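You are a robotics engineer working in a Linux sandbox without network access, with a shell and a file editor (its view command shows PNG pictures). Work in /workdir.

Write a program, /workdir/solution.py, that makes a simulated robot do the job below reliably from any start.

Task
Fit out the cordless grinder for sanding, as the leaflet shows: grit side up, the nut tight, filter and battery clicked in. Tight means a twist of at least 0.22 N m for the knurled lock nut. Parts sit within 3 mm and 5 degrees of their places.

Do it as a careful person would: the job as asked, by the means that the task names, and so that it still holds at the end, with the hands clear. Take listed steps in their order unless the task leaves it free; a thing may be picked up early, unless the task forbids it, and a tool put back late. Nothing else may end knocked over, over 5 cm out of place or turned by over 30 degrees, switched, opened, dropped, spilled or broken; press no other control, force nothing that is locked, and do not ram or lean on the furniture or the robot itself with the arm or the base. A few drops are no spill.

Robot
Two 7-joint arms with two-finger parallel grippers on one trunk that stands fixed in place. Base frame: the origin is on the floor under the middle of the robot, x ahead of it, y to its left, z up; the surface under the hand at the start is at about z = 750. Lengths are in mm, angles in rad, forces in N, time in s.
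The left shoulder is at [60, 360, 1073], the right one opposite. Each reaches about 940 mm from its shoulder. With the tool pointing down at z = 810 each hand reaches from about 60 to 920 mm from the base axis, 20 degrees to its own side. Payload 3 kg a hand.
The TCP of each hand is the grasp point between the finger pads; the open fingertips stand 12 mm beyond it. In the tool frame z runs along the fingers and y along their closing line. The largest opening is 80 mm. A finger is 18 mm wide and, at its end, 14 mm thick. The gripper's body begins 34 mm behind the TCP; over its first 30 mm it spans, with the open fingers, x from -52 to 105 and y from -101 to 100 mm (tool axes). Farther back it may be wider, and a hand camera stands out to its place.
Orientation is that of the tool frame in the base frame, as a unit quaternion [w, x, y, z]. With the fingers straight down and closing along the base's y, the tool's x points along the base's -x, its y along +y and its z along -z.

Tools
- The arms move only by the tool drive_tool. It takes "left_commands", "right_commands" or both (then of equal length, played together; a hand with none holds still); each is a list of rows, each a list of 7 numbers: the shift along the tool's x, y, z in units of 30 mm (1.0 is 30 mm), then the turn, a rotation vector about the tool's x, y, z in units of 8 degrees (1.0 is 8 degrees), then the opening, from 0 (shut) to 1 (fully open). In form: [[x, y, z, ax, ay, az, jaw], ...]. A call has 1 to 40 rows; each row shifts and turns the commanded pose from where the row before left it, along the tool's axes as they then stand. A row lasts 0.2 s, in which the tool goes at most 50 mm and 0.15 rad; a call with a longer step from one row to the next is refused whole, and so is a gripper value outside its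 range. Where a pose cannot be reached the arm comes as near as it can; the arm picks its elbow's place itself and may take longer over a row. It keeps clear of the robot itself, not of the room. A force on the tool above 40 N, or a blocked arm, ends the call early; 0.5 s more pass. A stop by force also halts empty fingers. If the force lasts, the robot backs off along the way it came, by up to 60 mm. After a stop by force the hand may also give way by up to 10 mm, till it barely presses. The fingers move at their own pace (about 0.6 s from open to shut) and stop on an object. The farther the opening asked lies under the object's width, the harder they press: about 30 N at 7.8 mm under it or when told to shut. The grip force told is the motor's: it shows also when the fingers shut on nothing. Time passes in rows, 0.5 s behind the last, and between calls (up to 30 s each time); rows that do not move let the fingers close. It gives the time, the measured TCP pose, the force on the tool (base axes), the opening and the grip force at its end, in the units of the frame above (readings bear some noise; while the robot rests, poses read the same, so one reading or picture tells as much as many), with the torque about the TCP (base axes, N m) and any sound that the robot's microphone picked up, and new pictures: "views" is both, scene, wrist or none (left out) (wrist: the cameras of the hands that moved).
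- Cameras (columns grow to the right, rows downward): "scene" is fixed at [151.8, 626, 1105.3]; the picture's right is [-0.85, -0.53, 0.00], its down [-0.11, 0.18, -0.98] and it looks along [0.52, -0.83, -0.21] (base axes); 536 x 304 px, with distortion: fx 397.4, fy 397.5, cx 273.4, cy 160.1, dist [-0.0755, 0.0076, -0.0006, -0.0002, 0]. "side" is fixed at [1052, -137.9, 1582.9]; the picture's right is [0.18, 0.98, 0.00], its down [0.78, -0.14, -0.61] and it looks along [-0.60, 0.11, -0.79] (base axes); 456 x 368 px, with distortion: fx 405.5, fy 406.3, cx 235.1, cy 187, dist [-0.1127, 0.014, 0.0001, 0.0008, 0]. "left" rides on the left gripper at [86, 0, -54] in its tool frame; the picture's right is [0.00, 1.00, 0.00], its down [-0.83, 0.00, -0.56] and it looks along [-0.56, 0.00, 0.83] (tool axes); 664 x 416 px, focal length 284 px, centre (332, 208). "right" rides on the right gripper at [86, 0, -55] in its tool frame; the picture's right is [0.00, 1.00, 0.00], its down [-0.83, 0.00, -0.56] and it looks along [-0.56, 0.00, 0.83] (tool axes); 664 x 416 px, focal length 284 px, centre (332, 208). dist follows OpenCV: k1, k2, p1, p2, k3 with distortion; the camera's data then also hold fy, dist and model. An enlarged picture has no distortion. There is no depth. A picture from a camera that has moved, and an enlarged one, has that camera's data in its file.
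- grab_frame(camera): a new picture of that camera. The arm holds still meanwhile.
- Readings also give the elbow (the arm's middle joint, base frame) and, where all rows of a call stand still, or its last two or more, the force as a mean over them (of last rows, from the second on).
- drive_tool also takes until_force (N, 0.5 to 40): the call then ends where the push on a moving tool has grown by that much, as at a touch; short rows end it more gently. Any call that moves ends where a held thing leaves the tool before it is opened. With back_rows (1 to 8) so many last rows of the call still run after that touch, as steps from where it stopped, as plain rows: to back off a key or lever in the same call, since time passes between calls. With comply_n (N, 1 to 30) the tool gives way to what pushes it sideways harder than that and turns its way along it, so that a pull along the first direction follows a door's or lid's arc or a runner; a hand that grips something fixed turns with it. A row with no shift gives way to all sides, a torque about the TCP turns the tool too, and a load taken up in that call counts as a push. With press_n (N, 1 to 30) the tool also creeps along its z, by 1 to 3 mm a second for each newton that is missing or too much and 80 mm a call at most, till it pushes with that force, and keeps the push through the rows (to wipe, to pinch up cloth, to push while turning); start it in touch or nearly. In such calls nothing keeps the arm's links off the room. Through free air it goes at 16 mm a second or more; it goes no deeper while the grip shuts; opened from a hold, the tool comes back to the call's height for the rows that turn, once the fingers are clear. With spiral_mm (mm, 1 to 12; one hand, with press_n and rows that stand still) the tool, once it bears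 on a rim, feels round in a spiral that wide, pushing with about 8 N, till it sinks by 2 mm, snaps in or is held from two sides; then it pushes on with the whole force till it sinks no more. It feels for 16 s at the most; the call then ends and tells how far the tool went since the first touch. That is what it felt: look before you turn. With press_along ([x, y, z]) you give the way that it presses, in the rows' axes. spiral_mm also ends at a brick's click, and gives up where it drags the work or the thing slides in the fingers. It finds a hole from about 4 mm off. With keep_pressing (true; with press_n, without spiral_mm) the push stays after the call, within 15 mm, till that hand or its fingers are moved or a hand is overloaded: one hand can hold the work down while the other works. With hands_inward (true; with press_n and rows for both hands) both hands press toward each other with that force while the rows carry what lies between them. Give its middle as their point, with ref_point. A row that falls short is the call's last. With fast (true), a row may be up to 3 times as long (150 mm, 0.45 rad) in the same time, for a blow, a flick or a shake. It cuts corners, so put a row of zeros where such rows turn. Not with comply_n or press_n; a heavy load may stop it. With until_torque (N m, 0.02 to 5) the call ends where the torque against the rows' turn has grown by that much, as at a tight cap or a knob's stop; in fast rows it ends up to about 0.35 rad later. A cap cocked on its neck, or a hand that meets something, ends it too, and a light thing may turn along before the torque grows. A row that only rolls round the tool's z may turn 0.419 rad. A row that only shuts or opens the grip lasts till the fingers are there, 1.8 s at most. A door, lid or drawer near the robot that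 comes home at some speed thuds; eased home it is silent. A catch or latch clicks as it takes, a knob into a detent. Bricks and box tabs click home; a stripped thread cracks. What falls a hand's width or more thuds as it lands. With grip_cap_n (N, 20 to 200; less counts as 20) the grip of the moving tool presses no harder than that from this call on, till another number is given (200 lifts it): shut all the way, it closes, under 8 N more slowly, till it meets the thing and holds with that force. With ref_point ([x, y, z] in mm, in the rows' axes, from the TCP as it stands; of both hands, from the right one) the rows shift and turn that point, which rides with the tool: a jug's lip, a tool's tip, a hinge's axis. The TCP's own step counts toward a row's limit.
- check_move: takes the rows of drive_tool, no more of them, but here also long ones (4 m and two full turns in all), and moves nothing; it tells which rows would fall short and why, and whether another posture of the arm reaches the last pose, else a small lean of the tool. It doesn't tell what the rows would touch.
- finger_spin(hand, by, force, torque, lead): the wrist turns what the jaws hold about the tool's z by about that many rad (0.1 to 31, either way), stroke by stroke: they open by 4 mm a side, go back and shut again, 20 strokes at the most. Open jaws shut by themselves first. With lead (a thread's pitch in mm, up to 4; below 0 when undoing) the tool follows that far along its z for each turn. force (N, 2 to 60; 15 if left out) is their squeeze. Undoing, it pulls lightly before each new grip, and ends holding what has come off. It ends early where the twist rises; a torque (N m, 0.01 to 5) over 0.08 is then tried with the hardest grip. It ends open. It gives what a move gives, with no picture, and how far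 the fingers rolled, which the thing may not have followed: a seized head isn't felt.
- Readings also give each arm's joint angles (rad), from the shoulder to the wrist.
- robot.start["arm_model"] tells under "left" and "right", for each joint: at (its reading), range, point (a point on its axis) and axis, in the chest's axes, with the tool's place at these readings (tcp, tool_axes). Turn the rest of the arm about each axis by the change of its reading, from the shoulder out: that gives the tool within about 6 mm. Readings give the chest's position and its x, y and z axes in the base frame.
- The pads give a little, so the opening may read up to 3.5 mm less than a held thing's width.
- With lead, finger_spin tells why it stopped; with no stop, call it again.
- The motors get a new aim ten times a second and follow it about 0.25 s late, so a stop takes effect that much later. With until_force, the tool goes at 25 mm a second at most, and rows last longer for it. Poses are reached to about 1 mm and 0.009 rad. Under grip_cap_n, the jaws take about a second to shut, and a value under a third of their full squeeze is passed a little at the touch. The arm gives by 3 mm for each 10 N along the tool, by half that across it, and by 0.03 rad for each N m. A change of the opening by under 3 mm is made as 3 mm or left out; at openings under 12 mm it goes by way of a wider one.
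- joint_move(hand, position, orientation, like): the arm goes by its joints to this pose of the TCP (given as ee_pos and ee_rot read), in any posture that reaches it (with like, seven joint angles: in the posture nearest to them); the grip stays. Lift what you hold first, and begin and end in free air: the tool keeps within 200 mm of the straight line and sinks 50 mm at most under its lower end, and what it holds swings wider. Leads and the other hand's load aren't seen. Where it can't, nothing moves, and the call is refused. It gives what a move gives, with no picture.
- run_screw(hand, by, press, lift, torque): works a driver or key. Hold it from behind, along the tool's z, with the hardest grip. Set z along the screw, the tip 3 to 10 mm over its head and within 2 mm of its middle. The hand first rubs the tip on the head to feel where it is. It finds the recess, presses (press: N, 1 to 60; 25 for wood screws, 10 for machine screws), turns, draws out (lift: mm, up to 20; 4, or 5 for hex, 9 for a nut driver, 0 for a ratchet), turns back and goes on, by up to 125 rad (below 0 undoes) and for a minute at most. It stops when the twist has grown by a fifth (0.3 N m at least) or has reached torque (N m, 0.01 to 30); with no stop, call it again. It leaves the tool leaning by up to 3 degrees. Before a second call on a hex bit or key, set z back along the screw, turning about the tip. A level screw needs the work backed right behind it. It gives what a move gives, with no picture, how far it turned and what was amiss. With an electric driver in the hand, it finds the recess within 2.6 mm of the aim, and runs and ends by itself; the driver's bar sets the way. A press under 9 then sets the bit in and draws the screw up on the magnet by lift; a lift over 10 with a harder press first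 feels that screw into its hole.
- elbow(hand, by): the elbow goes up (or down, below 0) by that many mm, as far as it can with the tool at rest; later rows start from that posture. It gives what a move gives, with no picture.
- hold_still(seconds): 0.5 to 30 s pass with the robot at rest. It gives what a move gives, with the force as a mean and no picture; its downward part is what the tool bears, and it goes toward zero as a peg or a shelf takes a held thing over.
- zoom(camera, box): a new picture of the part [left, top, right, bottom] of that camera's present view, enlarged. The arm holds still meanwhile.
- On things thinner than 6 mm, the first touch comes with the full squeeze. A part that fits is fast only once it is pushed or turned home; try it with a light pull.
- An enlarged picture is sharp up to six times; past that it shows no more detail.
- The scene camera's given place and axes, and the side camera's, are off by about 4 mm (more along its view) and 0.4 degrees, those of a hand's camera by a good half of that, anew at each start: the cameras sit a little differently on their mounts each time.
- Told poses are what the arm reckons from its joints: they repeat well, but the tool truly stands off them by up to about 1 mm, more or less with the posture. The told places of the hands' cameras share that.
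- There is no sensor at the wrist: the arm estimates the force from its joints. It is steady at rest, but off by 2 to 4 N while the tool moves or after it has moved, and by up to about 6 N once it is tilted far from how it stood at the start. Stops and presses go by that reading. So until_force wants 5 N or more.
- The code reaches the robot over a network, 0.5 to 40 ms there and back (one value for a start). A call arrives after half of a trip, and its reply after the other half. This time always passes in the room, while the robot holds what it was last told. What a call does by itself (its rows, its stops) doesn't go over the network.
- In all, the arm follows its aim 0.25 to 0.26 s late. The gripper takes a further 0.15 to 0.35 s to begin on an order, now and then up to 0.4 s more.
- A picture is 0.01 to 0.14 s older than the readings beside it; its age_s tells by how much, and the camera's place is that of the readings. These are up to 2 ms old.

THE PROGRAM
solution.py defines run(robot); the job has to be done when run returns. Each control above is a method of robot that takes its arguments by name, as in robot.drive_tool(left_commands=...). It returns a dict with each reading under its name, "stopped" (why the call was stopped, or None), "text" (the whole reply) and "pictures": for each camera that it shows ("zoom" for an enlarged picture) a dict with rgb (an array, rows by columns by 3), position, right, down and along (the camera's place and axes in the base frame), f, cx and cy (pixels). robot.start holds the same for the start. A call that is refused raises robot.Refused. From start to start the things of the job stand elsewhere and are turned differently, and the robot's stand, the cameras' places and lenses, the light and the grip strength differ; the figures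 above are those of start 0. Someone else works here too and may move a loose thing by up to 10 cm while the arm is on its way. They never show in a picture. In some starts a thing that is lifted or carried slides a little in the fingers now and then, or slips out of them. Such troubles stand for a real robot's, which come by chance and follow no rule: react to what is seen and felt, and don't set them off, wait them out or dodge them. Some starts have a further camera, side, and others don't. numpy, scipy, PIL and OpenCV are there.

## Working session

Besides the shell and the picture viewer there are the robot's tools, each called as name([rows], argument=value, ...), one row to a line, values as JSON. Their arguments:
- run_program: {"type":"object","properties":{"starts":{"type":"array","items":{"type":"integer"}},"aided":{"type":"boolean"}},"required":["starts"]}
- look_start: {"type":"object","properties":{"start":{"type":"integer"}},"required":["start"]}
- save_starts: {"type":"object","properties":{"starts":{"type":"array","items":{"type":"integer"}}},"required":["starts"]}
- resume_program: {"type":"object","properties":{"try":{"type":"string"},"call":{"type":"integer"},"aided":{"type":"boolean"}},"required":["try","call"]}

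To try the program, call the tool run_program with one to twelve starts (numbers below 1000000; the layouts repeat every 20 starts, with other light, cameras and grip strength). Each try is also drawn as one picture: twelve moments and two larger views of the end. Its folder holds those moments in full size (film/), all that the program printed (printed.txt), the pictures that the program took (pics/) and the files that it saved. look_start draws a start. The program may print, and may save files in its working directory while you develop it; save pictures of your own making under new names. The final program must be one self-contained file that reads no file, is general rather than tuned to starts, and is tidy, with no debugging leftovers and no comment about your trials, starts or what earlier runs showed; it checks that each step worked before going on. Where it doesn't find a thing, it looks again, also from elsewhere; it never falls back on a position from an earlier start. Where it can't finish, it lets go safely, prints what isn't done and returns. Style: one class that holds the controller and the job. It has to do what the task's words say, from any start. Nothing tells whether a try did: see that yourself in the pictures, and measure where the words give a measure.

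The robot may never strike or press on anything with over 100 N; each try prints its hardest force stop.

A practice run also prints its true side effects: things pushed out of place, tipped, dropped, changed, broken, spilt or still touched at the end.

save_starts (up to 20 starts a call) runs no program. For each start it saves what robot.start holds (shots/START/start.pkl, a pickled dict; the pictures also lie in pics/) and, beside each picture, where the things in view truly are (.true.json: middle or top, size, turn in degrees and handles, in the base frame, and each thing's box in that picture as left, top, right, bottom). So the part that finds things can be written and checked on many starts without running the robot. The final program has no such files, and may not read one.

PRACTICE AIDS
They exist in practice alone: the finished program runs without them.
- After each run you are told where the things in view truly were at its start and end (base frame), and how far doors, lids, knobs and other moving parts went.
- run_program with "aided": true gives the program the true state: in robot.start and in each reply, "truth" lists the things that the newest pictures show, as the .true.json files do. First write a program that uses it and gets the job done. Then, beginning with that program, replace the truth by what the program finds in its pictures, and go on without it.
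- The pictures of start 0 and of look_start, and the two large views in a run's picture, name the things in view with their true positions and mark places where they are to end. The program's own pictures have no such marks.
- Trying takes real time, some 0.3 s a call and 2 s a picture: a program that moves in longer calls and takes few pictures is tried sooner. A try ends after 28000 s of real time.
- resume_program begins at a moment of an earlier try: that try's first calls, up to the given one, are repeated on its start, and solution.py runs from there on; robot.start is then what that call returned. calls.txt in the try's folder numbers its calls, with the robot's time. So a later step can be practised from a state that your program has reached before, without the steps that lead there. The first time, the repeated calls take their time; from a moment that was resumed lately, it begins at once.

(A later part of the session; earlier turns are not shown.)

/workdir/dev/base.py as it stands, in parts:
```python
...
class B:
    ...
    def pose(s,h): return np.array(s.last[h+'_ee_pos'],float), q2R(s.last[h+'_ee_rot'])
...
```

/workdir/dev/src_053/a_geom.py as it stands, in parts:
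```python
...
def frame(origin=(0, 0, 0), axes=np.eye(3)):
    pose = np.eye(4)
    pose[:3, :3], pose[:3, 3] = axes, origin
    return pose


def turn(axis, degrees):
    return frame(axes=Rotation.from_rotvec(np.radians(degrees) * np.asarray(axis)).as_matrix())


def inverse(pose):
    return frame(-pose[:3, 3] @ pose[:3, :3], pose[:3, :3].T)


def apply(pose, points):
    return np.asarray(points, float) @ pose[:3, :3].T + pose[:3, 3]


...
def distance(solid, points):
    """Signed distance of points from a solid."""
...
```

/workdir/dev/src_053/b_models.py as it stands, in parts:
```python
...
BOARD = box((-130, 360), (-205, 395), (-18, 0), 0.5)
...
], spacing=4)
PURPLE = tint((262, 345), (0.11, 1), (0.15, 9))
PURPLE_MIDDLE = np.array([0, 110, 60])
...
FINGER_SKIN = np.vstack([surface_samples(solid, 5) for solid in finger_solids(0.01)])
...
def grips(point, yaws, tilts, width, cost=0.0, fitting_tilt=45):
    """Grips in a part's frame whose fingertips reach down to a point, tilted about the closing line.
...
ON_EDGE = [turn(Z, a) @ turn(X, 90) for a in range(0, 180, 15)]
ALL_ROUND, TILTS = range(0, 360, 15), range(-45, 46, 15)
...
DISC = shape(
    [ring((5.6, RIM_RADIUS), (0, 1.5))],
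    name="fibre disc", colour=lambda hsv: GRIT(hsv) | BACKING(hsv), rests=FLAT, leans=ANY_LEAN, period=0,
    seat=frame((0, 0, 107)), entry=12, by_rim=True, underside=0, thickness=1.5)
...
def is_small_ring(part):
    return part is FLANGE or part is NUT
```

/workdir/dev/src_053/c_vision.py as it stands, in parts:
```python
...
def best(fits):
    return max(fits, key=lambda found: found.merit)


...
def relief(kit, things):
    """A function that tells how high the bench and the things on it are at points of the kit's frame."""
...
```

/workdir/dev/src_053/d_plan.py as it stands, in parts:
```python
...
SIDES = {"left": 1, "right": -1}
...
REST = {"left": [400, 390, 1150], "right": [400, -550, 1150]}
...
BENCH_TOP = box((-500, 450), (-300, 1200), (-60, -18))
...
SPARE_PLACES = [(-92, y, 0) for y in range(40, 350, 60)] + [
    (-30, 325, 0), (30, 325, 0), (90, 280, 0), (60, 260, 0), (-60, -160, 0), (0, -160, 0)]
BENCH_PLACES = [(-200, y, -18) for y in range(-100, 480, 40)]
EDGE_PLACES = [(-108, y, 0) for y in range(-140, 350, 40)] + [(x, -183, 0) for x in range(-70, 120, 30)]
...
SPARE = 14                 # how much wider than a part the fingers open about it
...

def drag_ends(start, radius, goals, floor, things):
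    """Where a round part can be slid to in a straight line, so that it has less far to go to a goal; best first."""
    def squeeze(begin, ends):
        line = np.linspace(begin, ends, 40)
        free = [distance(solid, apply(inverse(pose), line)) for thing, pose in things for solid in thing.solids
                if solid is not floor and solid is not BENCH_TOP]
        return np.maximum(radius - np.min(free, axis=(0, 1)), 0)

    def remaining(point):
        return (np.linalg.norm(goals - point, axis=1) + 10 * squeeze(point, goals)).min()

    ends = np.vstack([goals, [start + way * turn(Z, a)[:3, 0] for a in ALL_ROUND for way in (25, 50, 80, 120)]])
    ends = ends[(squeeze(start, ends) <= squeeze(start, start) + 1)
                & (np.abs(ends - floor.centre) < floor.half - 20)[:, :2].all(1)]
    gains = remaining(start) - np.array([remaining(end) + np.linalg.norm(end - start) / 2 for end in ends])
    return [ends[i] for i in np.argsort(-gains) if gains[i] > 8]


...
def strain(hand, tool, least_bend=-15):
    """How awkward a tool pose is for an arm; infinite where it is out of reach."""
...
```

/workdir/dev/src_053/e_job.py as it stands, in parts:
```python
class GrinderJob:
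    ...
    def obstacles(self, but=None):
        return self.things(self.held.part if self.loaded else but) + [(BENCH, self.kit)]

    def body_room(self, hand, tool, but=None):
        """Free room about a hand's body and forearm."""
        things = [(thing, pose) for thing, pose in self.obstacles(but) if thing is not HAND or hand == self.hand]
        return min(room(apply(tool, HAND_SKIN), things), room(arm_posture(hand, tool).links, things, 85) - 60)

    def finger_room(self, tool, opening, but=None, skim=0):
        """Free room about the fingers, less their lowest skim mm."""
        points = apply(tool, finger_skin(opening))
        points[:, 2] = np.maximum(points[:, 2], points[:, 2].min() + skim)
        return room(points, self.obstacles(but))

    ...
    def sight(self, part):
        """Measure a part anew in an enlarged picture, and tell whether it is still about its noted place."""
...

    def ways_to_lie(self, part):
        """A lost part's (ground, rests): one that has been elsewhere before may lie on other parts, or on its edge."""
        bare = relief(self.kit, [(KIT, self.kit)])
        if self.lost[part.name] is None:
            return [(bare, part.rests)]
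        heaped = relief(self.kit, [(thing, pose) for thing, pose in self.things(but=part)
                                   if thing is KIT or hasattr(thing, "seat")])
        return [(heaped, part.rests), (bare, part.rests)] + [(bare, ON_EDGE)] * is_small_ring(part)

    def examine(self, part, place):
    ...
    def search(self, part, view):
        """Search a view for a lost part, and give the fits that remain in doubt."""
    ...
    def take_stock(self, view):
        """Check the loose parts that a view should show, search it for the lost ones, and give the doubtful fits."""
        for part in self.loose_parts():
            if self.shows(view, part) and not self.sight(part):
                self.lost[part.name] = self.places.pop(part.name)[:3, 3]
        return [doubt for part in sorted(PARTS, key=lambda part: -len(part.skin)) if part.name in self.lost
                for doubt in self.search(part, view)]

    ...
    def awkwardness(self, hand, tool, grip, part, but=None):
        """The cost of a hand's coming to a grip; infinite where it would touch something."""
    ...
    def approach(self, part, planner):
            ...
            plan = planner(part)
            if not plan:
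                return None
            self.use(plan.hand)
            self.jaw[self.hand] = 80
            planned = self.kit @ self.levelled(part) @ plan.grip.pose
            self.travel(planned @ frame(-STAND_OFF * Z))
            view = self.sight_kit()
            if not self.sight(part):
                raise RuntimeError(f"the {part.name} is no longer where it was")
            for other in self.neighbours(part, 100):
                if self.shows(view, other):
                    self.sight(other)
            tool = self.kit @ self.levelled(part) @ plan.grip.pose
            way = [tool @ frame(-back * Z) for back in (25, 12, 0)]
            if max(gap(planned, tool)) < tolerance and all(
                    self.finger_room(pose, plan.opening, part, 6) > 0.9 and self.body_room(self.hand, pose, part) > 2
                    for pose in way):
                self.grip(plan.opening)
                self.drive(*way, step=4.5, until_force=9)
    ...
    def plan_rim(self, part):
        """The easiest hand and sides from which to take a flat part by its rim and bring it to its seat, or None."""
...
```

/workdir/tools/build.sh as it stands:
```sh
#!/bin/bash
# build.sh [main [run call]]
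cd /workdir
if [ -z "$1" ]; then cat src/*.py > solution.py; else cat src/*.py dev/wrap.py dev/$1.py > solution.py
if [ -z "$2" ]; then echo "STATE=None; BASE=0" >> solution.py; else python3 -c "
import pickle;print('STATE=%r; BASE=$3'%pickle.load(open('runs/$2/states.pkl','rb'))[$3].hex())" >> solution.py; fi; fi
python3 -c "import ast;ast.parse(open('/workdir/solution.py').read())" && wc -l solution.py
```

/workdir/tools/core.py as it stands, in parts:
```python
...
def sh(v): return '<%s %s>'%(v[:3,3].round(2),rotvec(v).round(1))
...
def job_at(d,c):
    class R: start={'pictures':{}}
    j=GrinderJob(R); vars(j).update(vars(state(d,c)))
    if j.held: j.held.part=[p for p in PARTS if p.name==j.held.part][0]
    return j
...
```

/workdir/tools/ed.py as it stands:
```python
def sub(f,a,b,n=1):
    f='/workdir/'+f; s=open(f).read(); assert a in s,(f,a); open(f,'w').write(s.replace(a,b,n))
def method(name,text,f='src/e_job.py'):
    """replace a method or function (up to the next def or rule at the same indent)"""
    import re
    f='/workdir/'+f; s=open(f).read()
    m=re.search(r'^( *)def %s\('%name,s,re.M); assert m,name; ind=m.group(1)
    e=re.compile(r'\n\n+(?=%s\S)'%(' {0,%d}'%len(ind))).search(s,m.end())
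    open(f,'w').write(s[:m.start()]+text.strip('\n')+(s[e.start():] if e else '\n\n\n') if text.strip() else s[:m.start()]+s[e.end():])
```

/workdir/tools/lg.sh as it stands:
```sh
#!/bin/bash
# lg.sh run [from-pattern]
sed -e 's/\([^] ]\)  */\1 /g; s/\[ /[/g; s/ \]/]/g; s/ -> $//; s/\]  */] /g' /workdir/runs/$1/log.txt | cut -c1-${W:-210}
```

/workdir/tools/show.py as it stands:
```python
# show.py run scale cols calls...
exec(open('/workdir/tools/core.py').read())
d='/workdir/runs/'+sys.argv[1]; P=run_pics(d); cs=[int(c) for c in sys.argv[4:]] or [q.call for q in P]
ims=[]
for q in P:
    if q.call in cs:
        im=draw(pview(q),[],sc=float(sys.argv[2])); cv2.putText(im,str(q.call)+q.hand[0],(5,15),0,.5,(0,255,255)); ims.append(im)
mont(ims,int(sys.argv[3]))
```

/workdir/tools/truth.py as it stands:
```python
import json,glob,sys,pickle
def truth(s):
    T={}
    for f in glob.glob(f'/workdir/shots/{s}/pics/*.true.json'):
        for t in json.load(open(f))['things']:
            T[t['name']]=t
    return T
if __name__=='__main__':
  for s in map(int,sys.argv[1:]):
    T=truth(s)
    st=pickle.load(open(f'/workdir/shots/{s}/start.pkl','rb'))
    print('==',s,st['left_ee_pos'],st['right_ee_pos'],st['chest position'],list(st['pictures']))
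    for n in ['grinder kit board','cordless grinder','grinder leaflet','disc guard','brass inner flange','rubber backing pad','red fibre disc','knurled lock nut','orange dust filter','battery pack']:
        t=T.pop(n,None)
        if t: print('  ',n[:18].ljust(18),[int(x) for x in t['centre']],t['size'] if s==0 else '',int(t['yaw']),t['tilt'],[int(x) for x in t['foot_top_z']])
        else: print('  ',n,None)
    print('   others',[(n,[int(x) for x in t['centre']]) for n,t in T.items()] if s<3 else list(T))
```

```bash
cd /workdir && W=190 tools/lg.sh 052_start2 | awk '/install fibre/{f=1} f' | grep -v "sight_kit\|^\[[0-9]*\] *sight \(lock\|filter\|batt\)" | head -70
```

```text
[150] install fibre disc !! the fibre disc could not be fitted
[150] is_fitted fibre disc -> False
[150] lay_on fibre disc !! the fibre disc slipped out of the fingers
[150] fetch fibre disc -> <[0. 0. 107.] [0. 0. 25.]> (59s)
[150] approach fibre disc -> {left <[8.5 31.9 7.5] [-22.5 -170.7 39.4]> d13 w37 r180 <[0. 0. 107.] [0. 0. 25.]>} (33s)
[150] plan_rim fibre disc -> {left <[8.5 31.9 7.5] [-22.5 -170.7 39.4]> d13 w37 r180 <[0. 0. 107.] [0. 0. 25.]>} (5s)
[150] travel <[729.8 65.1 853.2] [-22.5 -170.8 39.3]> -> 4 calls room 25 j [-0.1 0.9 0.6 1.4 -0.1 0.9 0.] (8s)
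[152] * left [-69.7 -32.3 156.] F [3.5 1.3 -1.3] o 80.0 
[155] sight fibre disc -> True <[110.3 44.7 35.] [0.3 0.3 0.]> m0.95 n183
[156] plan_rim fibre disc -> {left <[7.5 28.2 7.6] [-22.7 -172.5 33.5]> d13 w44 r180 <[0. 0. 107.] [0. 0. 25.]>} (6s)
[156] travel <[727.3 59.4 853.6] [-22.7 -172.5 33.6]> -> 2 calls room 25 j [-0.1 0.9 0.6 1.4 -0.1 0.9 0.1]
[159] sight fibre disc -> True <[110.7 44.9 35.3] [0.2 0.2 0.]> m0.95 n182
[160] plan_rim fibre disc -> {left <[8.5 31.9 7.5] [-22.5 -170.7 39.4]> d13 w37 r180 <[0. 0. 107.] [0. 0. 25.]>} (4s)
[160] travel <[728.7 65.7 851.8] [-22.5 -170.7 39.6]> -> 2 calls room 25 j [-0.1 0.9 0.6 1.4 -0.1 0.8 0.]
[163] sight fibre disc -> True <[110.4 43.8 35.9] [0.2 0.2 0.]> m0.94 n188
[165] * left [124.7 95.3 84.1] F [-1.1 -1.4 -1.] o 42.9 
[166] * left {'until_force': 9} [118.3 75.6 43.6] F [-2.1 -2.2 -0.3] o 42.9 
[166] take_by_rim fibre disc {left <[8.5 31.9 7.5] [-22.5 -170.7 39.4]> d13 w37 r180 <[0. 0. 107.] [0. 0. 25.]>} -> (25s)
[167] * left [118.9 76.8 43.4] F [-2.7 -1.3 0.1] o 37.1 
[168] * left [120.3 78.3 47.4] F [-1.6 -0.9 -0.8] o 30.1 
[169] * left [121. 82.4 51.7] F [-1.2 -0.9 -0.1] o 22.1 
[170] * left [120.6 83.5 57.3] F [-0.4 -0.3 0.1] o 17.0 
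[171] * left [121.4 84.6 60.8] F [0.1 -0.3 -0.6] o 14.1 
[172] * left [121.7 83.5 65.] F [-1.8 -1.2 7.3] o 5.4 
[173] * left [115.2 63.4 83.5] F [-0.8 -3.5 1.1] o 0.6 
[174] sight_held -> in hand <[0.9 0.2 49.5] [69.1 -69.3 69.2]> at <[107.7 39.1 72.] [51.3 39.6 -95.2]> m0.97
[175] travel <[501.7 -76.6 910.9] [-88.2 56.3 -46.7]> !! the fibre disc slipped out of the fingers
[178] DROP fibre disc <[94.9 34.4 219.8] [63.5 34. -98.1]>
[180] recover
[180] find fibre disc -> (28s)
[180] survey [101.19 57.16 263.05] -> (28s)
[180] look_at [60. 57.16 0.] -> view
[180] travel <[641.7 27.6 1006.6] [-0. -161. -0.]> -> 2 calls room 25 j [0.1 0.7 0.6 1.3 -0.2 1.5 0.6]
[182] * left [37.3 56.6 238.8] F [-0.3 -1.2 -1.2] o 0.0 
[183] * left [37.3 56.8 238.7] F [-0.2 -1.1 -1.2] o 79.7 
[186] search fibre disc view -> <[91.3 8.6 23.6] [22.6 -16.2 1.5]> (23s)
[186] examine fibre disc <[90.6 8.3 31.5] [25.2 -30.7 2.3]> -> {part=fibre disc place=<[91.3 8.6 23.6] [22.6 -16.2 1.5]> merit=0.85} (7s)
[187] is_fitted fibre disc -> False
[187] lay_on fibre disc !! the fingers did not get hold of the fibre disc
[187] fetch fibre disc !! the fingers did not get hold of the fibre disc
[187] approach fibre disc -> {left <[29.1 41.6 9.] [-47.3 -150.1 57.6]> d5 w11 r180 <[0. 0. 107.] [0. 0. 25.]>} (16s)
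[187] plan_rim fibre disc -> {left <[29.1 41.6 9.] [-47.3 -150.1 57.6]> d5 w11 r180 <[0. 0. 107.] [0. 0. 25.]>} (7s)
[187] travel <[724. 22.9 867.2] [-50.6 -167.8 20.8]> -> 2 calls room 25 j [0. 1. 0.6 1.3 -0.3 1.1 -0.] (4s)
[190] sight fibre disc -> True <[92.1 8.5 23.6] [22.9 -16.8 1.4]> m0.93 n199
[192] * left [118.6 53.4 99.5] F [-1.6 -0.7 0.1] o 16.3 
[193] * left {'until_force': 9} [114.3 42.5 55.8] F [-0.7 0.7 -1.2] o 16.3 
[193] take_by_rim fibre disc {left <[29.1 41.6 9.] [-47.3 -150.1 57.6]> d5 w11 r180 <[0. 0. 107.] [0. 0. 25.]>} !! the fingers did not get hold of the fibre disc
[194] * left [114.7 43. 56.] F [0.5 2.3 -0.9] o 10.6 
[195] * left [113.9 41.7 57.3] F [-1.9 -0.2 2.3] o 0.0 
[198] recover
[198] find fibre disc -> (7s)
[198] survey [92.14 8.5 23.63] -> (7s)
[198] look_at [60. 8.5 0.] -> view
[198] travel <[600.6 -21.6 998.5] [-0. -171. -0.]> -> 2 calls room 25 j [0.1 0.6 0.6 1.6 -0.2 1.2 0.7]
[201] * left [-4.1 9.5 231.1] F [-0.4 1. -0.9] o 79.7 
[204] is_fitted fibre disc -> False
[204] lay_on fibre disc !! the fibre disc is no longer where it was
[204] fetch fibre disc !! the fibre disc is no longer where it was
[204] approach fibre disc !! the fibre disc is no longer where it was
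[204] plan_rim fibre disc -> {left <[27.9 39.8 8.3] [132.7 -41.8 -16.1]> d7 w13 r0 <[0. 0. 107.] [0. 0. 45.]>} (7s)
[204] travel <[722.8 20. 866.] [159.7 -48.5 -4.7]> -> 3 calls room 24 j [-0.2 1.2 1.1 1.2 -0.8 1.2 -3.] (7s)
[208] sight fibre disc -> False <[92.1 8.5 23.6] [22.9 -16.8 1.4]> m0.52 n171
[209] recover
[209] find fibre disc -> (9s)
[209] survey [92.14 8.5 23.63] -> (9s)
[209] look_at [60. 8.5 0.] -> view (5s)
[209] travel <[600.5 -23.6 1000.6] [-0. -171. -0.]> -> 3 calls room 25 j [0.1 0.6 0.6 1.5 -0.2 1.3 0.7] (4s)
[215] is_fitted fibre disc -> False
[215] lay_on fibre disc !! the fibre disc is no longer where it was
[215] fetch fibre disc !! the fibre disc is no longer where it was
```

```bash
cd /workdir && W=190 tools/lg.sh 052_start2 | awk '/^\[198\] recover/{f=1} f' | grep " sight fibre" | head -8; python3 tools/show.py 052_start2 0.6 3 187 191 203 204 208 209
```

```text
[208] sight fibre disc -> False <[92.1 8.5 23.6] [22.9 -16.8 1.4]> m0.52 n171
[219] sight fibre disc -> False <[92.1 8.5 23.6] [22.9 -16.8 1.4]> m0.59 n133
[231] sight fibre disc -> False <[92.1 8.5 23.6] [22.9 -16.8 1.4]> m0.48 n199
[243] sight fibre disc -> False <[92.1 8.5 23.6] [22.9 -16.8 1.4]> m0.59 n107
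[255] sight fibre disc -> False <[92.1 8.5 23.6] [22.9 -16.8 1.4]> m0.45 n199
[267] sight fibre disc -> False <[92.1 8.5 23.6] [22.9 -16.8 1.4]> m0.50 n143
```

View /tmp/m.png

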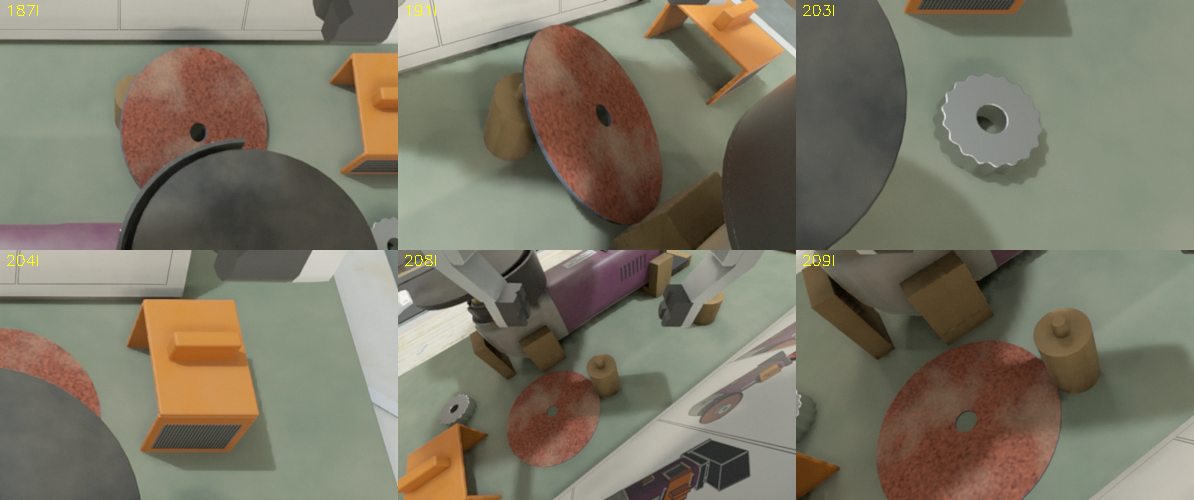

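```bash
cd /workdir && cat dev/m_one.py; sed -n 80,140p dev/wrap.py; cat tools/ed.py; sed -n 70,90p tools/core.py; for s in 3 10; do W=150 tools/lg.sh 052_start$s | awk '/DROP/{f=1} f' | grep -v "sight_kit\|^\[[0-9]*\] *sight \(lock\|filter\|batt\)\| \* " | head -24; done
```

```text
def main(rb):
    j=traced(rb); part=[p for p in PARTS if p.name not in j.fitted][0]
    step=dict(zip([p.name for p in PARTS],(j.fit_guard, j.slide_on, j.lay_on, j.lay_on, j.screw_on, j.click_in, j.click_in)))[part.name]
    global ATTEMPTS; ATTEMPTS=3
    j.recover(part.by_rim)
    if not j.held: j.find(part)
    j.attempt(j.install,part,step)
        if callable(f) and n[0]!='_' and n not in QUIET: setattr(j,n,wrap(n,getattr(j,n)))
    c=j.call
    def call(control,**k):
        snap(rb,j); r=c(control,**k); h=j.hand
        if control in('grab_frame','zoom'): return r
        if control=='check_move':
            if 'fall short' in r['text']: rb.say(' '*depth[0]+'CHECK',r['text'][:230].replace('\n',' ').replace('(1 is at the shoulder)','').replace('another posture of the arm reaches the last pose','AP').replace('hand would fall short',''))
            return r
        o={a:b for a,b in k.items() if 'commands' not in a}; F=np.array(r[h+'_force'])
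        extra={a:b for a,b in r.items() if not a.startswith(('left','right','chest')) and not a.startswith('stopped') and a not in('clock','text','pictures','truth','stops so far')}
        if o or r['stopped'] or extra or np.abs(F).max()>6 or abs(r[h+'_opening']-OP.get(h,0))>.5:
            rb.say(' '*depth[0]+'*',control if control!='drive_tool' else h,o or '',apply(inverse(j.kit if j.kit is not None else np.eye(4)),j.tool[:3,3]).round(1),'F',F,'o',r[h+'_opening'],extra or '',(r['stopped'] or '').replace('the force on the tool changed by as much as was asked','TOUCH').split('; the commanded')[0])
        OP[h]=r[h+'_opening']
        return r
    j.call=call
    return j
LAST=[None]; OP={}; FIT=[None]
_fit=fit
def fit(*a,**k):
    FIT[0]=_fit(*a,**k); return FIT[0]
_rate=rate
def rate(*a):
    LAST[0]=_rate(*a); return LAST[0]
BEST=[None]
def _keep(f):
    def g(*a,**k):
        BEST[0]=f(*a,**k); return BEST[0]
    return g
best_pose=_keep(best_pose); polish=_keep(polish)
LEN={'guard':450,'flange':300,'backing pad':520,'fibre disc':480,'lock nut':280,'filter':380,'battery':220}
def chaos(rb,j,odds,seed=0):
    """practice: let parts fall on the way"""
    rng=np.random.default_rng([seed,int(np.sum(rb.start['pictures']['scene']['rgb'])) if rb.start.get('pictures',{}).get('scene') else 0])
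    left={n:rng.uniform(0,LEN[n]) for n in odds if rng.random()<odds[n]}; on=[0]; tr,dr=j.travel,j.drive
    def travel(g):
        on[0]=1
        try: tr(g)
        finally: on[0]=0
    def drive(*poses,**k):
        n=j.held.part.name if j.loaded and on[0] else None
        if n in left:
            way=[j.tool]+subdivide([j.tool,*poses],20,7)
            for i in range(1,len(way)):
                left[n]-=gap(way[i-1],way[i])[0]
                if left[n]<0:
                    del left[n]; dr(*way[1:i+1],**k); rb.say('DROP',n,short(j.held_place()))
                    snap(rb,j); rb.drive_tool(**{j.hand+'_commands':[[0]*6+[1]]*8})
                    if n=='guard': return j.drive(frame(40*Z)@j.tool)
                    return j.grip(0)
        return dr(*poses,**k)
    j.travel,j.drive=travel,drive
    return left
def sub(f,a,b,n=1):
    f='/workdir/'+f; s=open(f).read(); assert a in s,(f,a); open(f,'w').write(s.replace(a,b,n))
def method(name,text,f='src/e_job.py'):
    """replace a method or function (up to the next def or rule at the same indent)"""
    import re
    f='/workdir/'+f; s=open(f).read()
    m=re.search(r'^( *)def %s\('%name,s,re.M); assert m,name; ind=m.group(1)
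    e=re.compile(r'\n\n+(?=%s\S)'%(' {0,%d}'%len(ind))).search(s,m.end())
    open(f,'w').write(s[:m.start()]+text.strip('\n')+(s[e.start():] if e else '\n\n\n') if text.strip() else s[:m.start()]+s[e.end():])
def cv_(d,c):
    q=[q for q in run_pics(d) if q.call==c][0]; return pview(q,state(d,c).cameras)
[183] DROP fibre disc <[96.9 65.1 211.7] [-146.1 8. 100.7]>
[185] recover
[185] find fibre disc -> (130s)
[185] survey [78.12 67.49 257.69] -> (130s)
[185] look_at [60. 67.49 0.] -> view
[185] travel <[650.5 87.2 999.6] [-0. -171. -0.]> -> 2 calls room 25 j [0.1 0.5 0.4 1.6 -0.1 1.2 0.5]
[190] search fibre disc view -> None (69s)
[190] examine fibre disc <[76.7 98.1 9.8] [179. 0.1 -14.9]> -> {part=fibre disc place=<[56.1 88.6 39.] [-175.9 1.1 11.5]> merit=0.31} (6s)
[191] examine fibre disc <[76.7 98.1 9.8] [179. 0.1 -14.9]> -> {part=fibre disc place=<[56.3 88.5 39.3] [-175.9 1. 12.5]> merit=0.32} (6s)
[192] examine fibre disc <[50.3 85. 49.5] [-126.6 2.9 -103.]> -> {part=fibre disc place=<[48.4 85.2 47.7] [-132.9 2.8 -98.4]> merit=0.56} (5s)
[193] examine fibre disc <[76.7 98.1 9.8] [179. 0.1 -14.9]> -> {part=fibre disc place=<[50.9 87.7 37.2] [-166.7 2.9 1.7]> merit=0.34} (7s)
[194] examine fibre disc <[76.7 98.1 9.8] [179. 0.1 -14.9]> -> {part=fibre disc place=<[51. 87.4 38.6] [-168.1 3.2 3.9]> merit=0.34}
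[195] examine fibre disc <[50.3 85. 49.5] [-126.6 2.9 -103.]> -> {part=fibre disc place=<[47.9 85. 48.5] [-133.1 2.5 -98.5]> merit=0.58} (7s)
[196] look_at [38.12 157.49 0.] -> view
[196] travel <[670.6 175.8 1007.] [-0. -161. -0.]> -> 2 calls room 25 j [-0. 0.6 0.4 1.4 -0.1 1.5 0.4]
[201] search fibre disc view -> <[76.5 100. 1.6] [-179.9 0. -0.3]> (54s)
[201] examine fibre disc <[76.6 100.9 9.9] [176.1 0.1 -13.8]> -> {part=fibre disc place=<[59.8 101.5 43.] [-156.1 -0.1 -89.3]> merit=0.50} (10s)
[202] examine fibre disc <[76.6 100.9 9.9] [176.1 0.1 -13.8]> -> {part=fibre disc place=<[60.2 101.5 43.3] [-154.7 -1.3 -89.1]> merit=0.47} (6s)
[203] examine fibre disc <[76.6 100.9 9.9] [176.1 0.1 -13.8]> -> {part=fibre disc place=<[73.1 101.6 10.5] [179.5 1. -5.]> merit=0.52} (8s)
[204] examine fibre disc <[76.6 100.9 9.9] [176.1 0.1 -13.8]> -> {part=fibre disc place=<[73.4 101.4 9.8] [-179.8 0.7 4.2]> merit=0.56} (5s)
[205] examine fibre disc <[79.5 102.2 18.3] [-175. -0.8 30.3]> -> {part=fibre disc place=<[76.5 100. 1.6] [-179.9 0. -0.3]> merit=0.98}
[206] is_fitted fibre disc -> False
[206] lay_on fibre disc !! there is no room to grip the fibre disc
[206] fetch fibre disc !! there is no room to grip the fibre disc
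[166] DROP fibre disc <[111.2 56.4 125.] [32.1 55.4 -53.9]>
[168] recover
[168] find fibre disc -> (260s)
[168] survey [99.7 75.67 168.64] -> (260s)
[168] look_at [60. 75.67 0.] -> view (6s)
[168] travel <[400. 390. 1150.] [0. 180. 0.]> -> 2 calls room 25 j [-0.2 -0.7 0.1 2.5 0.1 1.3 -0.1]
[170] travel <[651.1 -54. 998.8] [-0. -171. -0.]> -> 2 calls room 25 j [0.4 0.5 0.1 1.5 0. 1.3 0.5]
[175] search fibre disc view -> None (79s)
[175] examine fibre disc <[104.8 117. 1.4] [-179.9 0. 0.]> -> {part=fibre disc place=<[102. 116.2 10.2] [-171.8 0.1 -7.8]> merit=0.56} (6s)
[176] examine fibre disc <[104.8 117. 1.4] [-179.9 0. 0.]> -> {part=fibre disc place=<[98.9 115.2 10.4] [171.6 0.3 -0.2]> merit=0.52}
[177] examine fibre disc <[104.8 117. 1.4] [-179.9 0. 0.]> -> {part=fibre disc place=<[98.9 115.2 11.1] [164.9 1.6 10.5]> merit=0.27}
[178] examine fibre disc <[104.8 117. 1.4] [-179.9 0. 0.]> -> {part=fibre disc place=<[99.8 115.1 9.8] [-154.1 2.2 -22.1]> merit=0.30} (8s)
[179] examine fibre disc <[104.8 117. 1.4] [-179.9 0. 0.]> -> {part=fibre disc place=<[102.2 116.7 10.2] [-171.8 0. -7.6]> merit=0.61} (4s)
[180] examine fibre disc <[104.8 117. 1.4] [-179.9 -0. 0.]> -> {part=fibre disc place=<[100.4 114.9 9.6] [-167.9 0.3 -11.]> merit=0.58} (5s)
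[181] examine fibre disc <[104.8 117. 1.4] [-179.9 0. 0.]> -> {part=fibre disc place=<[101.9 116.2 10.2] [-171.9 0.1 -7.8]> merit=0.56} (7s)
[182] examine fibre disc <[104.8 117. 1.4] [-179.9 0. 0.]> -> {part=fibre disc place=<[100.2 115.2 9.2] [-157.8 0.5 -17.7]> merit=0.29}
[183] examine fibre disc <[104.8 117. 1.4] [-179.9 -0. 0.]> -> {part=fibre disc place=<[99.7 115. 10.1] [-162.7 0.1 -10.6]> merit=0.30} (5s)
[184] look_at [59.7 165.67 0.] -> view
[184] travel <[651.2 35.7 999.1] [-0. -171. -0.]> -> 2 calls room 25 j [0.5 0.7 0.1 1.2 0. 1.4 0.6]
[188] search fibre disc view -> None (78s)
[188] examine fibre disc <[104.9 117.2 1.5] [179.9 -0. 0.]> -> {part=fibre disc place=<[97.8 120.5 21.6] [-172.2 0.2 -9.]> merit=0.62} (7s)
[189] examine fibre disc <[104.9 117.2 1.5] [179.9 0. 0.]> -> {part=fibre disc place=<[97.5 120.6 21.9] [-172.2 0.2 -8.6]> merit=0.60} (4s)
[190] examine fibre disc <[104.9 117.2 1.5] [179.9 0. 0.]> -> {part=fibre disc place=<[99.2 118.8 22.3] [-173. 2.5 -25.]> merit=0.59} (5s)
[191] examine fibre disc <[104.9 117.2 1.5] [179.9 0. 0.]> -> {part=fibre disc place=<[97.1 120.9 21.4] [-171.5 0.2 -5.8]> merit=0.62} (8s)
```

```bash
cd /workdir && cat > /tmp/e1.py <<'EOF'
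exec(open('/workdir/tools/ed.py').read())
J='src/e_job.py'
sub(J,'''    def ways_to_lie(self, part):
        """A lost part's (ground, rests): one that has been elsewhere before may lie on other parts, or on its edge."""
''','''    def lose(self, part):
        self.lost[part.name] = self.places.pop(part.name)[:3, 3]

    def ways_to_lie(self, part):
        """A lost part's (ground, rests): one that was elsewhere before may lie on or under things, or on its edge."""
''')
sub(J,'''        return [(heaped, part.rests), (bare, part.rests)] + [(bare, ON_EDGE)] * is_small_ring(part)
''','''        return ([(heaped, part.rests), (bare, part.rests)] + [(bare, ON_EDGE)] * is_small_ring(part)
                + [(relief(self.kit, [(EMPTY_BOARD, self.kit)]), part.rests)] * (part is DISC))
''')
sub(J,'''                self.lost[part.name] = self.places.pop(part.name)[:3, 3]
        return [doubt''','''                self.lose(part)
        return [doubt''')
sub(J,'''        self.lost[part.name] = self.places.pop(part.name)[:3, 3]
        raise RuntimeError(f"the {part.name} is not on its seat")''','''        self.lose(part)
        raise RuntimeError(f"the {part.name} is not on its seat")''')
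sub(J,'''            if not self.sight(part):
                raise RuntimeError(f"the {part.name} is no longer''','''            if not self.sight(part):
                self.lose(part)
                self.search(part, view)
                raise RuntimeError(f"the {part.name} is no longer''')
sub('src/b_models.py','''PURPLE = ''','''EMPTY_BOARD = Record(solids=[BOARD])
PURPLE = ''')
method('drag_ends','''
def drag_ends(skin, goals, floor, things):
    """Where the middle of a part can be slid to in a straight line, so that it has less far to a goal; best first."""
    start = np.r_[(skin.min(0) + skin.max(0))[:2] / 2, goals[0, 2]]
    radius = np.linalg.norm((skin - start)[:, :2], axis=1).max() + 3
    hurdles = [(solid, inverse(pose)) for thing, pose in things for solid in thing.solids
               if solid is not floor and solid is not BENCH_TOP
               and apply(pose, solid.centre)[2] - np.abs(pose[2, :3]) @ solid.half < skin[:, 2].max() + 2]

    def squeeze(begin, ends):
        line = np.linspace(begin, ends, 40)
        free = np.min([distance(solid, apply(back, line)) for solid, back in hurdles], axis=(0, 1))
        return np.maximum(radius - free, 0)

    def remaining(point):
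        return (np.linalg.norm(goals - point, axis=1) + 10 * squeeze(point, goals)).min()

    ends = np.vstack([goals, [start + way * turn(Z, a)[:3, 0] for a in ALL_ROUND for way in (25, 50, 80, 120)]])
    ends = ends[(squeeze(start, ends) <= squeeze(start, start) + 1)
                & (np.abs(ends - floor.centre) < floor.half - 20)[:, :2].all(1)]
    gains = remaining(start) - np.array([remaining(end) + np.linalg.norm(end - start) / 2 for end in ends])
    return [ends[i] for i in np.argsort(-gains) if gains[i] > 8]
''','src/d_plan.py')
EOF
python3 /tmp/e1.py; for s in 3 10 2; do W=120 tools/lg.sh 052_start$s | grep "plan_drag\|make_room\|move_aside\|recover" | head -6; done; python3 tools/show.py 052_start10 0.6 3 173 176 186 189;  W=150 tools/lg.sh 052_start10 | grep "search fibre"
```

```text
[185] recover
[206] make_room fibre disc !! there is no room to grip the fibre disc
[206] move_aside fibre disc -> False
[206] plan_drag fibre disc
[206] recover
[211] make_room fibre disc !! there is no room to grip the fibre disc
[168] recover
[218] make_room fibre disc !! there is no room to grip the fibre disc
[218] move_aside fibre disc -> False
[218] plan_drag fibre disc
[218] recover
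[223] make_room fibre disc !! there is no room to grip the fibre disc
[180] recover
[198] recover
[209] recover
[220] recover
[232] recover
[244] recover
[175] search fibre disc view -> None (79s)
[188] search fibre disc view -> None (78s)
[202] search fibre disc view -> None (70s)
[216] search fibre disc view -> <[104.4 117. 1.9] [-179.9 -0. 0.1]> (15s)
```

View /tmp/m.png

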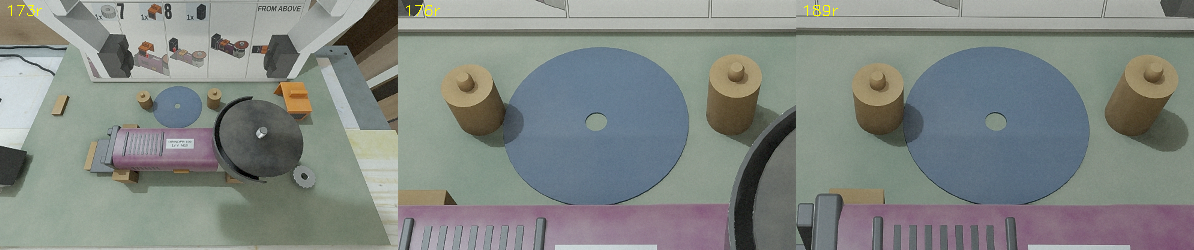

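```bash
cd /workdir && cat > /tmp/e2.py <<'EOF'
exec(open('/workdir/tools/ed.py').read())
method('plan_drag','''
    def touches(self, part):
        """The ways to set the shut fingertips on top of a part: on its middle or, on a flat one, near its rim."""
        place = self.places[part.name]
        middle, top = apply(place, part.middle), relief(np.eye(4), [(part, place)])
        offsets = [0 * X] + [40 * turn(Z, a)[:3, 0] for a in range(0, 360, 45) if part.by_rim]
        for hand, offset, yaw, tilt in itertools.product(SIDES, offsets, range(0, 360, 30), (0, -25, -45)):
            tool = grips(middle + offset, [yaw], [tilt], 0)[0].pose
            tips = apply(tool, FINGER_SKIN)
            tool = frame((top(tips) - tips[:, 2]).max() * Z) @ tool
            grip = Record(pose=inverse(place) @ frame(4 * Z) @ tool, width=-SPARE)
            cost = self.awkwardness(hand, self.kit @ place @ grip.pose, grip, part) - tilt / 20 + 3 * offset.any()
            if cost < np.inf:
                yield Record(hand=hand, grip=grip, opening=0, tool=tool, cost=cost)

    def plan_drag(self, part):
        """A way to slide a part under the shut fingertips: toward the open, or a flat one to the board's edge."""
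        def is_free(hand, tool):
            return (strain(hand, tool) < 6 and self.finger_room(tool, 0, part, 6) > 2
                    and self.body_room(hand, tool, part) > 4)

        skin = apply(self.places[part.name], part.skin)
        if skin[:, 2].min() > -5:
            floor, goals = BOARD, EDGE_PLACES if part.by_rim else SPARE_PLACES
        elif part.by_rim:
            return None
        else:
            floor, goals = BENCH_TOP, BENCH_PLACES
        others = [(thing, inverse(self.kit) @ pose) for thing, pose in self.obstacles(but=part)]
        shifts = drags(skin, np.array(goals), floor, others)[:6]
        touches = list(self.touches(part)) if shifts else []
        for shift in shifts if touches else ():
            for touch in touches:
                touch.shift = 0 * X
                for step in np.linspace(0 * X, shift, int(np.linalg.norm(shift) / 6) + 2):
                    if not is_free(touch.hand, self.kit @ frame(step) @ touch.tool):
                        break
                    touch.shift = step
                touch.merit = np.linalg.norm(touch.shift) - touch.cost
            if best(touches).merit > 12:
                return best(touches)
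        return None
''')
sub('src/d_plan.py','''def drag_ends(skin, goals, floor, things):
    """Where the middle of a part can be slid to in a straight line, so that it has less far to a goal; best first."""''','''def drags(skin, goals, floor, things):
    """The shifts by which a part can be slid on a floor, so that it has less far to go to a goal; the best first."""''')
sub('src/d_plan.py','return [ends[i] for i','return [ends[i] - start for i')
EOF
python3 /tmp/e2.py; cat > /tmp/t.py <<'EOF'
exec(open('/workdir/tools/core.py').read())
for d,c,pl in(('052_start10',218,None),('052_start3',206,None),('052_start2',204,frame((96,-17,0)))):
    j=job_at('/workdir/runs/'+d,c)
    if pl is not None: j.places[DISC.name]=pl
    print(d,sh(j.kit),{k:sh(v) for k,v in j.places.items() if k not in j.fitted})
    for i in range(5):
        t=time.time(); p=j.plan_rim(DISC)
        if p: print(' rim',p.hand,p.depth,p.grip.width,sh(j.places[DISC.name]@p.grip.pose),p.merit); break
        t1=time.time(); p=j.plan_drag(DISC)
        if not p: print(' none'); break
        print(' drag',p.hand,sh(p.tool),p.tool[:3,2],p.shift,round(p.cost,1),'t %.0f %.0f'%(t1-t,time.time()-t1)); j.places[DISC.name]=frame(p.shift)@j.places[DISC.name]
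EOF
python3 /tmp/t.py
```

```text
052_start10 <[ 655.42 -130.17  767.54] [ 0.  -0.  -0.1]> {'battery': '<[-22.07 409.64  17.19] [-112.9   -1.1    1.5]>', 'filter': '<[ 105.41 -105.09   -0.85] [ 0.1 -0.1  0.1]>', 'lock nut': '<[-35.15 -96.85   6.55] [-0.3 -1.2  0. ]>', 'fibre disc': '<[104.36 116.97   1.89] [-179.9   -0.     0.1]>'}
 none
052_start3 <[655.3   17.74 768.25] [ 0.   0.  -0.1]> {'battery': '<[-40.09 331.04  36.32] [-1.1 -0.3  0.1]>', 'filter': '<[ 105.73 -105.08   -1.08] [-0.1 -0.2  0.1]>', 'lock nut': '<[  33.44 -108.59    6.24] [-0.  -0.2  0. ]>', 'fibre disc': '<[ 76.53 100.03   1.56] [-179.9    0.    -0.3]>'}
 none
052_start2 <[604.16 -30.1  768.21] [0.2 0.1 0.1]> {'filter': '<[ 105.86 -105.95   -1.1 ] [-0.2 -0.3  0.4]>', 'lock nut': '<[  24.74 -106.13    6.42] [ 0.3 -1.1 -0. ]>', 'battery': '<[ 42.75 432.49  11.71] [ -56.9   82.8 -104.3]>', 'fibre disc': '<[ 96. -17.   0.] [0. 0. 0.]>'}
 none
```

```bash
cd /workdir && cat > /tmp/t2.py <<'EOF'
exec(open('/workdir/tools/core.py').read())
for d,c,pl in(('052_start10',218,None),('052_start3',206,None)):
    j=job_at('/workdir/runs/'+d,c); part=DISC
    skin = apply(j.places[part.name], part.skin)
    others = [(thing, inverse(j.kit) @ pose) for thing, pose in j.obstacles(but=part)]
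    S=drags(skin, np.array(EDGE_PLACES), BOARD, others); print(len(S),np.array(S[:6]))
    T=list(j.touches(part)); print(len(T))
    for t in sorted(T,key=lambda t:t.cost)[:5]: print(t.hand,sh(t.tool),t.tool[:3,2],t.cost,strain(t.hand,j.kit@t.tool),j.finger_room(j.kit@t.tool,0,part,6),j.body_room(t.hand,j.kit@t.tool,part))
EOF
python3 /tmp/t2.py
```

```text
12 [[-212.36  -17.01    0.  ]
 [-120.      0.      0.  ]
 [-115.91  -31.06    0.  ]
 [ -80.      0.      0.  ]
 [ -77.27  -20.71    0.  ]
 [ -50.      0.      0.  ]]
2
left <[104.36 117.01  13.94] [173.9  46.6  -0. ]> [-0. -0. -1.] 7.960140492324429 5.62358128745451 7.919554248101349 3.950068735086189
right <[104.36 117.01  13.94] [173.9  46.6  -0. ]> [-0. -0. -1.] 8.918753079850049 6.58306689461391 7.919554248101349 3.950068735086189
15 [[-184.54   -0.07    0.  ]
 [-120.      0.      0.  ]
 [ -80.      0.      0.  ]
 [ -77.27  -20.71    0.  ]
 [ -77.27   20.71    0.  ]
 [ -50.      0.      0.  ]]
3
left <[104.82 128.36  13.72] [173.9  46.6  -0. ]> [-0. -0. -1.] 5.591328015111728 0.6654748638140064 7.706261736257943 5.1566208785870415
left <[ 49.02 128.36  16.11] [-175.7    0.    39. ]> [-0.42  0.   -0.91] 12.978633086648028 3.3769954270461744 7.504103560394924 7.135066970036003
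left <[104.82 128.36  13.71] [-173.9   46.6    0. ]> [-0.  0. -1.] 14.845755377668628 3.774972140095792 7.706004624858906 5.8519474179442454
```

```bash
cd /workdir && cat > /tmp/t3.py <<'EOF'
exec(open('/workdir/tools/core.py').read())
for d,c,pl in(('052_start10',218,None),('052_start2',204,None)):
    j=job_at('/workdir/runs/'+d,c); part=DISC
    for h in SIDES: j.reading[h+'_ee_pos']=REST[h]; j.reading[h+'_ee_rot']=[0,0,1,0]
    xs=range(30,156,5); print(d); R=[]
    for y in (100,135):
      for hand,yaw,tilt in itertools.product(SIDES,range(0,360,15),(30,15,0,-15,-30,-45)):
        s=''
        for x in xs:
            tool=j.kit@grips(np.array([x,y,1.5]),[yaw],[tilt],0)[0].pose
            st=strain(hand,tool)
            s+='s' if st>9 else 'f' if j.finger_room(tool,0,part,6)<2 else 'b' if j.body_room(hand,tool,part)<4 else '#'
        R.append((s.count('#'),y,hand,yaw,tilt,s))
    for r in sorted(R)[::-1][:14]: print(r)
    print(' lowest x'); 
    for r in sorted([r for r in R if r[0]],key=lambda r:r[-1].index('#'))[:6]: print(r)
EOF
python3 /tmp/t3.py
```

```text
052_start10
(6, 135, 'right', 165, 15, 'ffffffbbbbbbbbb######bbbfs')
(6, 135, 'left', 165, 15, 'ffffffbbbbbbbbb######bbbff')
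(5, 135, 'right', 180, 15, 'ffffbbbbbbbbbb#####bbbbbbf')
(5, 135, 'right', 150, 15, 'fffffffbbbbbbbbbb#####ssss')
(5, 135, 'left', 180, 15, 'ffffbbbbbbbbbb#####bbbbbbf')
(5, 135, 'left', 150, 15, 'fffffffbbbbbbbbbb#####bbff')
(4, 135, 'right', 210, 15, 'fffffffbbbbbbbbbbb####bbff')
(4, 135, 'left', 210, 15, 'fffffffbbbbbbbbbbb####bsss')
(4, 100, 'right', 210, 15, 'fffffffbbbbbbbbbbb####bbff')
(3, 135, 'right', 180, 0, 'fffbbbbbbbb###bbbsssssssss')
(3, 135, 'left', 210, 30, 'ffffffffbbbbbbbbbbbbb###ff')
(3, 135, 'left', 180, 0, 'fffbbbbbbbb###bbbbssssssss')
(3, 100, 'right', 180, 0, 'fffbbbbbbbb###bbbbbbssssss')
(3, 100, 'left', 180, 0, 'fffbbbbbbbb###ssssssssssss')
 lowest x
(2, 135, 'left', 0, 15, 'ffbbb##sssssssssssssssssss')
(1, 135, 'right', 0, 15, 'ffbbb#ssssssssssssssssssss')
(2, 100, 'right', 0, 15, 'ffbbbbb##sssssssssssssssss')
(1, 100, 'right', 180, -15, 'ffbbbbb#bsssssssssssssssss')
(3, 100, 'left', 180, 0, 'fffbbbbbbbb###ssssssssssss')
(3, 100, 'right', 180, 0, 'fffbbbbbbbb###bbbbbbssssss')
052_start2
(10, 135, 'left', 15, 15, 'fffbbbbbb##########bbbbbbf')
(10, 135, 'left', 0, 15, 'ffbbb####bbbbb######bbbbbs')
(8, 100, 'left', 15, 15, 'fffbbbbbbbb########bbbbbss')
(8, 100, 'left', 0, 15, 'ffbbbbb##bbbbb######bbbsss')
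(7, 135, 'left', 30, 15, 'ffffbbbbbbb#######bbbbbbbf')
(6, 135, 'right', 165, 15, 'ffffffbbbbbbbbb######bssss')
(6, 135, 'left', 330, 15, 'ffffbbbbbbbb######bbbbbbbs')
(6, 135, 'left', 165, 15, 'ffffffbbbbbbbbb######bbbff')
(5, 135, 'right', 180, 15, 'ffffbbbbbbbbbb#####bbbbbss')
(5, 135, 'left', 345, 15, 'fffbbbbbb#####bbbbbbbbbbbs')
(5, 135, 'left', 180, 15, 'ffffbbbbbbbbbb#####bbbbbbf')
(5, 135, 'left', 150, 15, 'fffffffbbbbbbbbbb#####bbff')
(5, 100, 'left', 30, 30, 'fffbbbbbbb#####bbbssssssss')
(4, 135, 'right', 210, 15, 'fffffffbbbbbbbbbbb####bbff')
 lowest x
(4, 135, 'left', 0, 30, 'ff####bbbbbbbsssssssssssss')
(2, 135, 'left', 180, -30, 'ff##bbbbbbbbbsssssssssssss')
(2, 100, 'left', 0, 30, 'ffbb##bbbbbsssssssssssssss')
(10, 135, 'left', 0, 15, 'ffbbb####bbbbb######bbbbbs')
(8, 100, 'left', 0, 15, 'ffbbbbb##bbbbb######bbbsss')
(1, 100, 'left', 180, -15, 'ffbbbbb#bbbbbbbbbbbbbbbsss')
```

```bash
cd /workdir && cat > /tmp/e3.py <<'EOF'
exec(open('/workdir/tools/ed.py').read())
J='src/e_job.py'
sub(J,'range(0, 360, 30), (0, -25, -45)):','range(0, 360, 30), (15, 0, -20, -45)):')
sub(J,'strain(hand, tool) < 6 and self.finger_room','strain(hand, tool) < 8 and self.finger_room')
EOF
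python3 /tmp/e3.py; cat > /tmp/t.py <<'EOF'
exec(open('/workdir/tools/core.py').read())
for d,c,pl,rm in(('052_start2',204,frame((96,-17,0)),('filter','lock nut')),('052_start10',218,frame((96,-17,0)),('filter','lock nut')),('052_start10',218,frame((-75,100,0)),()),('052_start3',206,frame((0,-110,0)),('lock nut',)),('052_start2',204,frame((100,110,0)),())):
    j=job_at('/workdir/runs/'+d,c)
    for h in SIDES: j.reading[h+'_ee_pos']=REST[h]; j.reading[h+'_ee_rot']=[0,0,1,0]
    if pl is not None: j.places[DISC.name]=pl
    for k in rm: del j.places[k]
    print(d,sh(j.kit),sh(pl))
    for i in range(6):
        t=time.time(); p=j.plan_rim(DISC)
        if p: print(' rim',p.hand,p.depth,p.grip.width,sh(j.places[DISC.name]@p.grip.pose),p.merit); break
        t1=time.time(); p=j.plan_drag(DISC)
        if not p: print(' none'); break
        print(' drag',p.hand,sh(p.tool),p.tool[:3,2],p.shift,round(p.cost,1),'t %.0f %.0f'%(t1-t,time.time()-t1)); j.places[DISC.name]=frame(p.shift)@j.places[DISC.name]
EOF
python3 /tmp/t.py
```

```text
052_start2 <[604.16 -30.1  768.21] [0.2 0.1 0.1]> <[ 96. -17.   0.] [0. 0. 0.]>
 drag right <[ 96.   -57.04  13.5 ] [-173.9   46.6    0. ]> [-0.  0. -1.] [  14.   -165.96    0.  ] 5.1 t 2 3
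 rim right 10 28.487140530259968 <[  93.9  -217.49    8.31] [ 36.8 166.1  38.4]> 4.0507943335998196
052_start10 <[ 655.42 -130.17  767.54] [ 0.  -0.  -0.1]> <[ 96. -17.   0.] [0. 0. 0.]>
 drag right <[ 96.   -57.04  13.5 ] [-173.9   46.6    0. ]> [-0.  0. -1.] [  14.   -165.96    0.  ] 8.3 t 2 1
 rim right 10 28.487140530259968 <[  88.14 -214.17    8.31] [ 50.6 160.4  37. ]> -11.873164629132862
052_start10 <[ 655.42 -130.17  767.54] [ 0.  -0.  -0.1]> <[-75. 100.   0.] [0. 0. 0.]>
 drag left <[-75.35  99.96  15.37] [178.5  -0.   23.5]> [ 0.26 -0.   -0.97] [-33.     0.04   0.  ] -0.1 t 3 4
 rim left 10 28.487140530259968 <[-145.96   96.72    8.31] [108.2 118.1  27.3]> 5.872434591276707
052_start3 <[655.3   17.74 768.25] [ 0.   0.  -0.1]> <[   0. -110.    0.] [0. 0. 0.]>
 drag right <[  -0.27 -110.5    15.79] [-81.  140.4  14.3]> [ 0.17  0.3  -0.94] [-10.   -72.96   0.  ] 1.3 t 3 8
 rim right 10 28.487140530259968 <[ -26.1  -217.49    8.31] [ 36.8 166.1  38.4]> 3.0495015729417148
052_start2 <[604.16 -30.1  768.21] [0.2 0.1 0.1]> <[100. 110.   0.] [0. 0. 0.]>
 drag left <[ 72.07 138.24  15.37] [  -0. -165.   -0.]> [-0.26  0.   -0.97] [-17.83  -0.85   0.  ] 4.2 t 3 2
 drag left <[110.76 137.21  15.37] [ -42.8 -159.8   -5.6]> [-0.22  0.13 -0.97] [-17.83  -0.85   0.  ] 4.7 t 3 2
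 drag left <[ 64.69 148.25  15.37] [  -0. -165.   -0.]> [-0.26  0.   -0.97] [-16.56  -4.44   0.  ] 2.3 t 3 2
 none
```

```bash
cd /workdir && sed -i 's/ATTEMPTS=3/ATTEMPTS=5/' dev/m_one.py && tools/build.sh m_one 052_start2 204
```

```text
2004 solution.py
```

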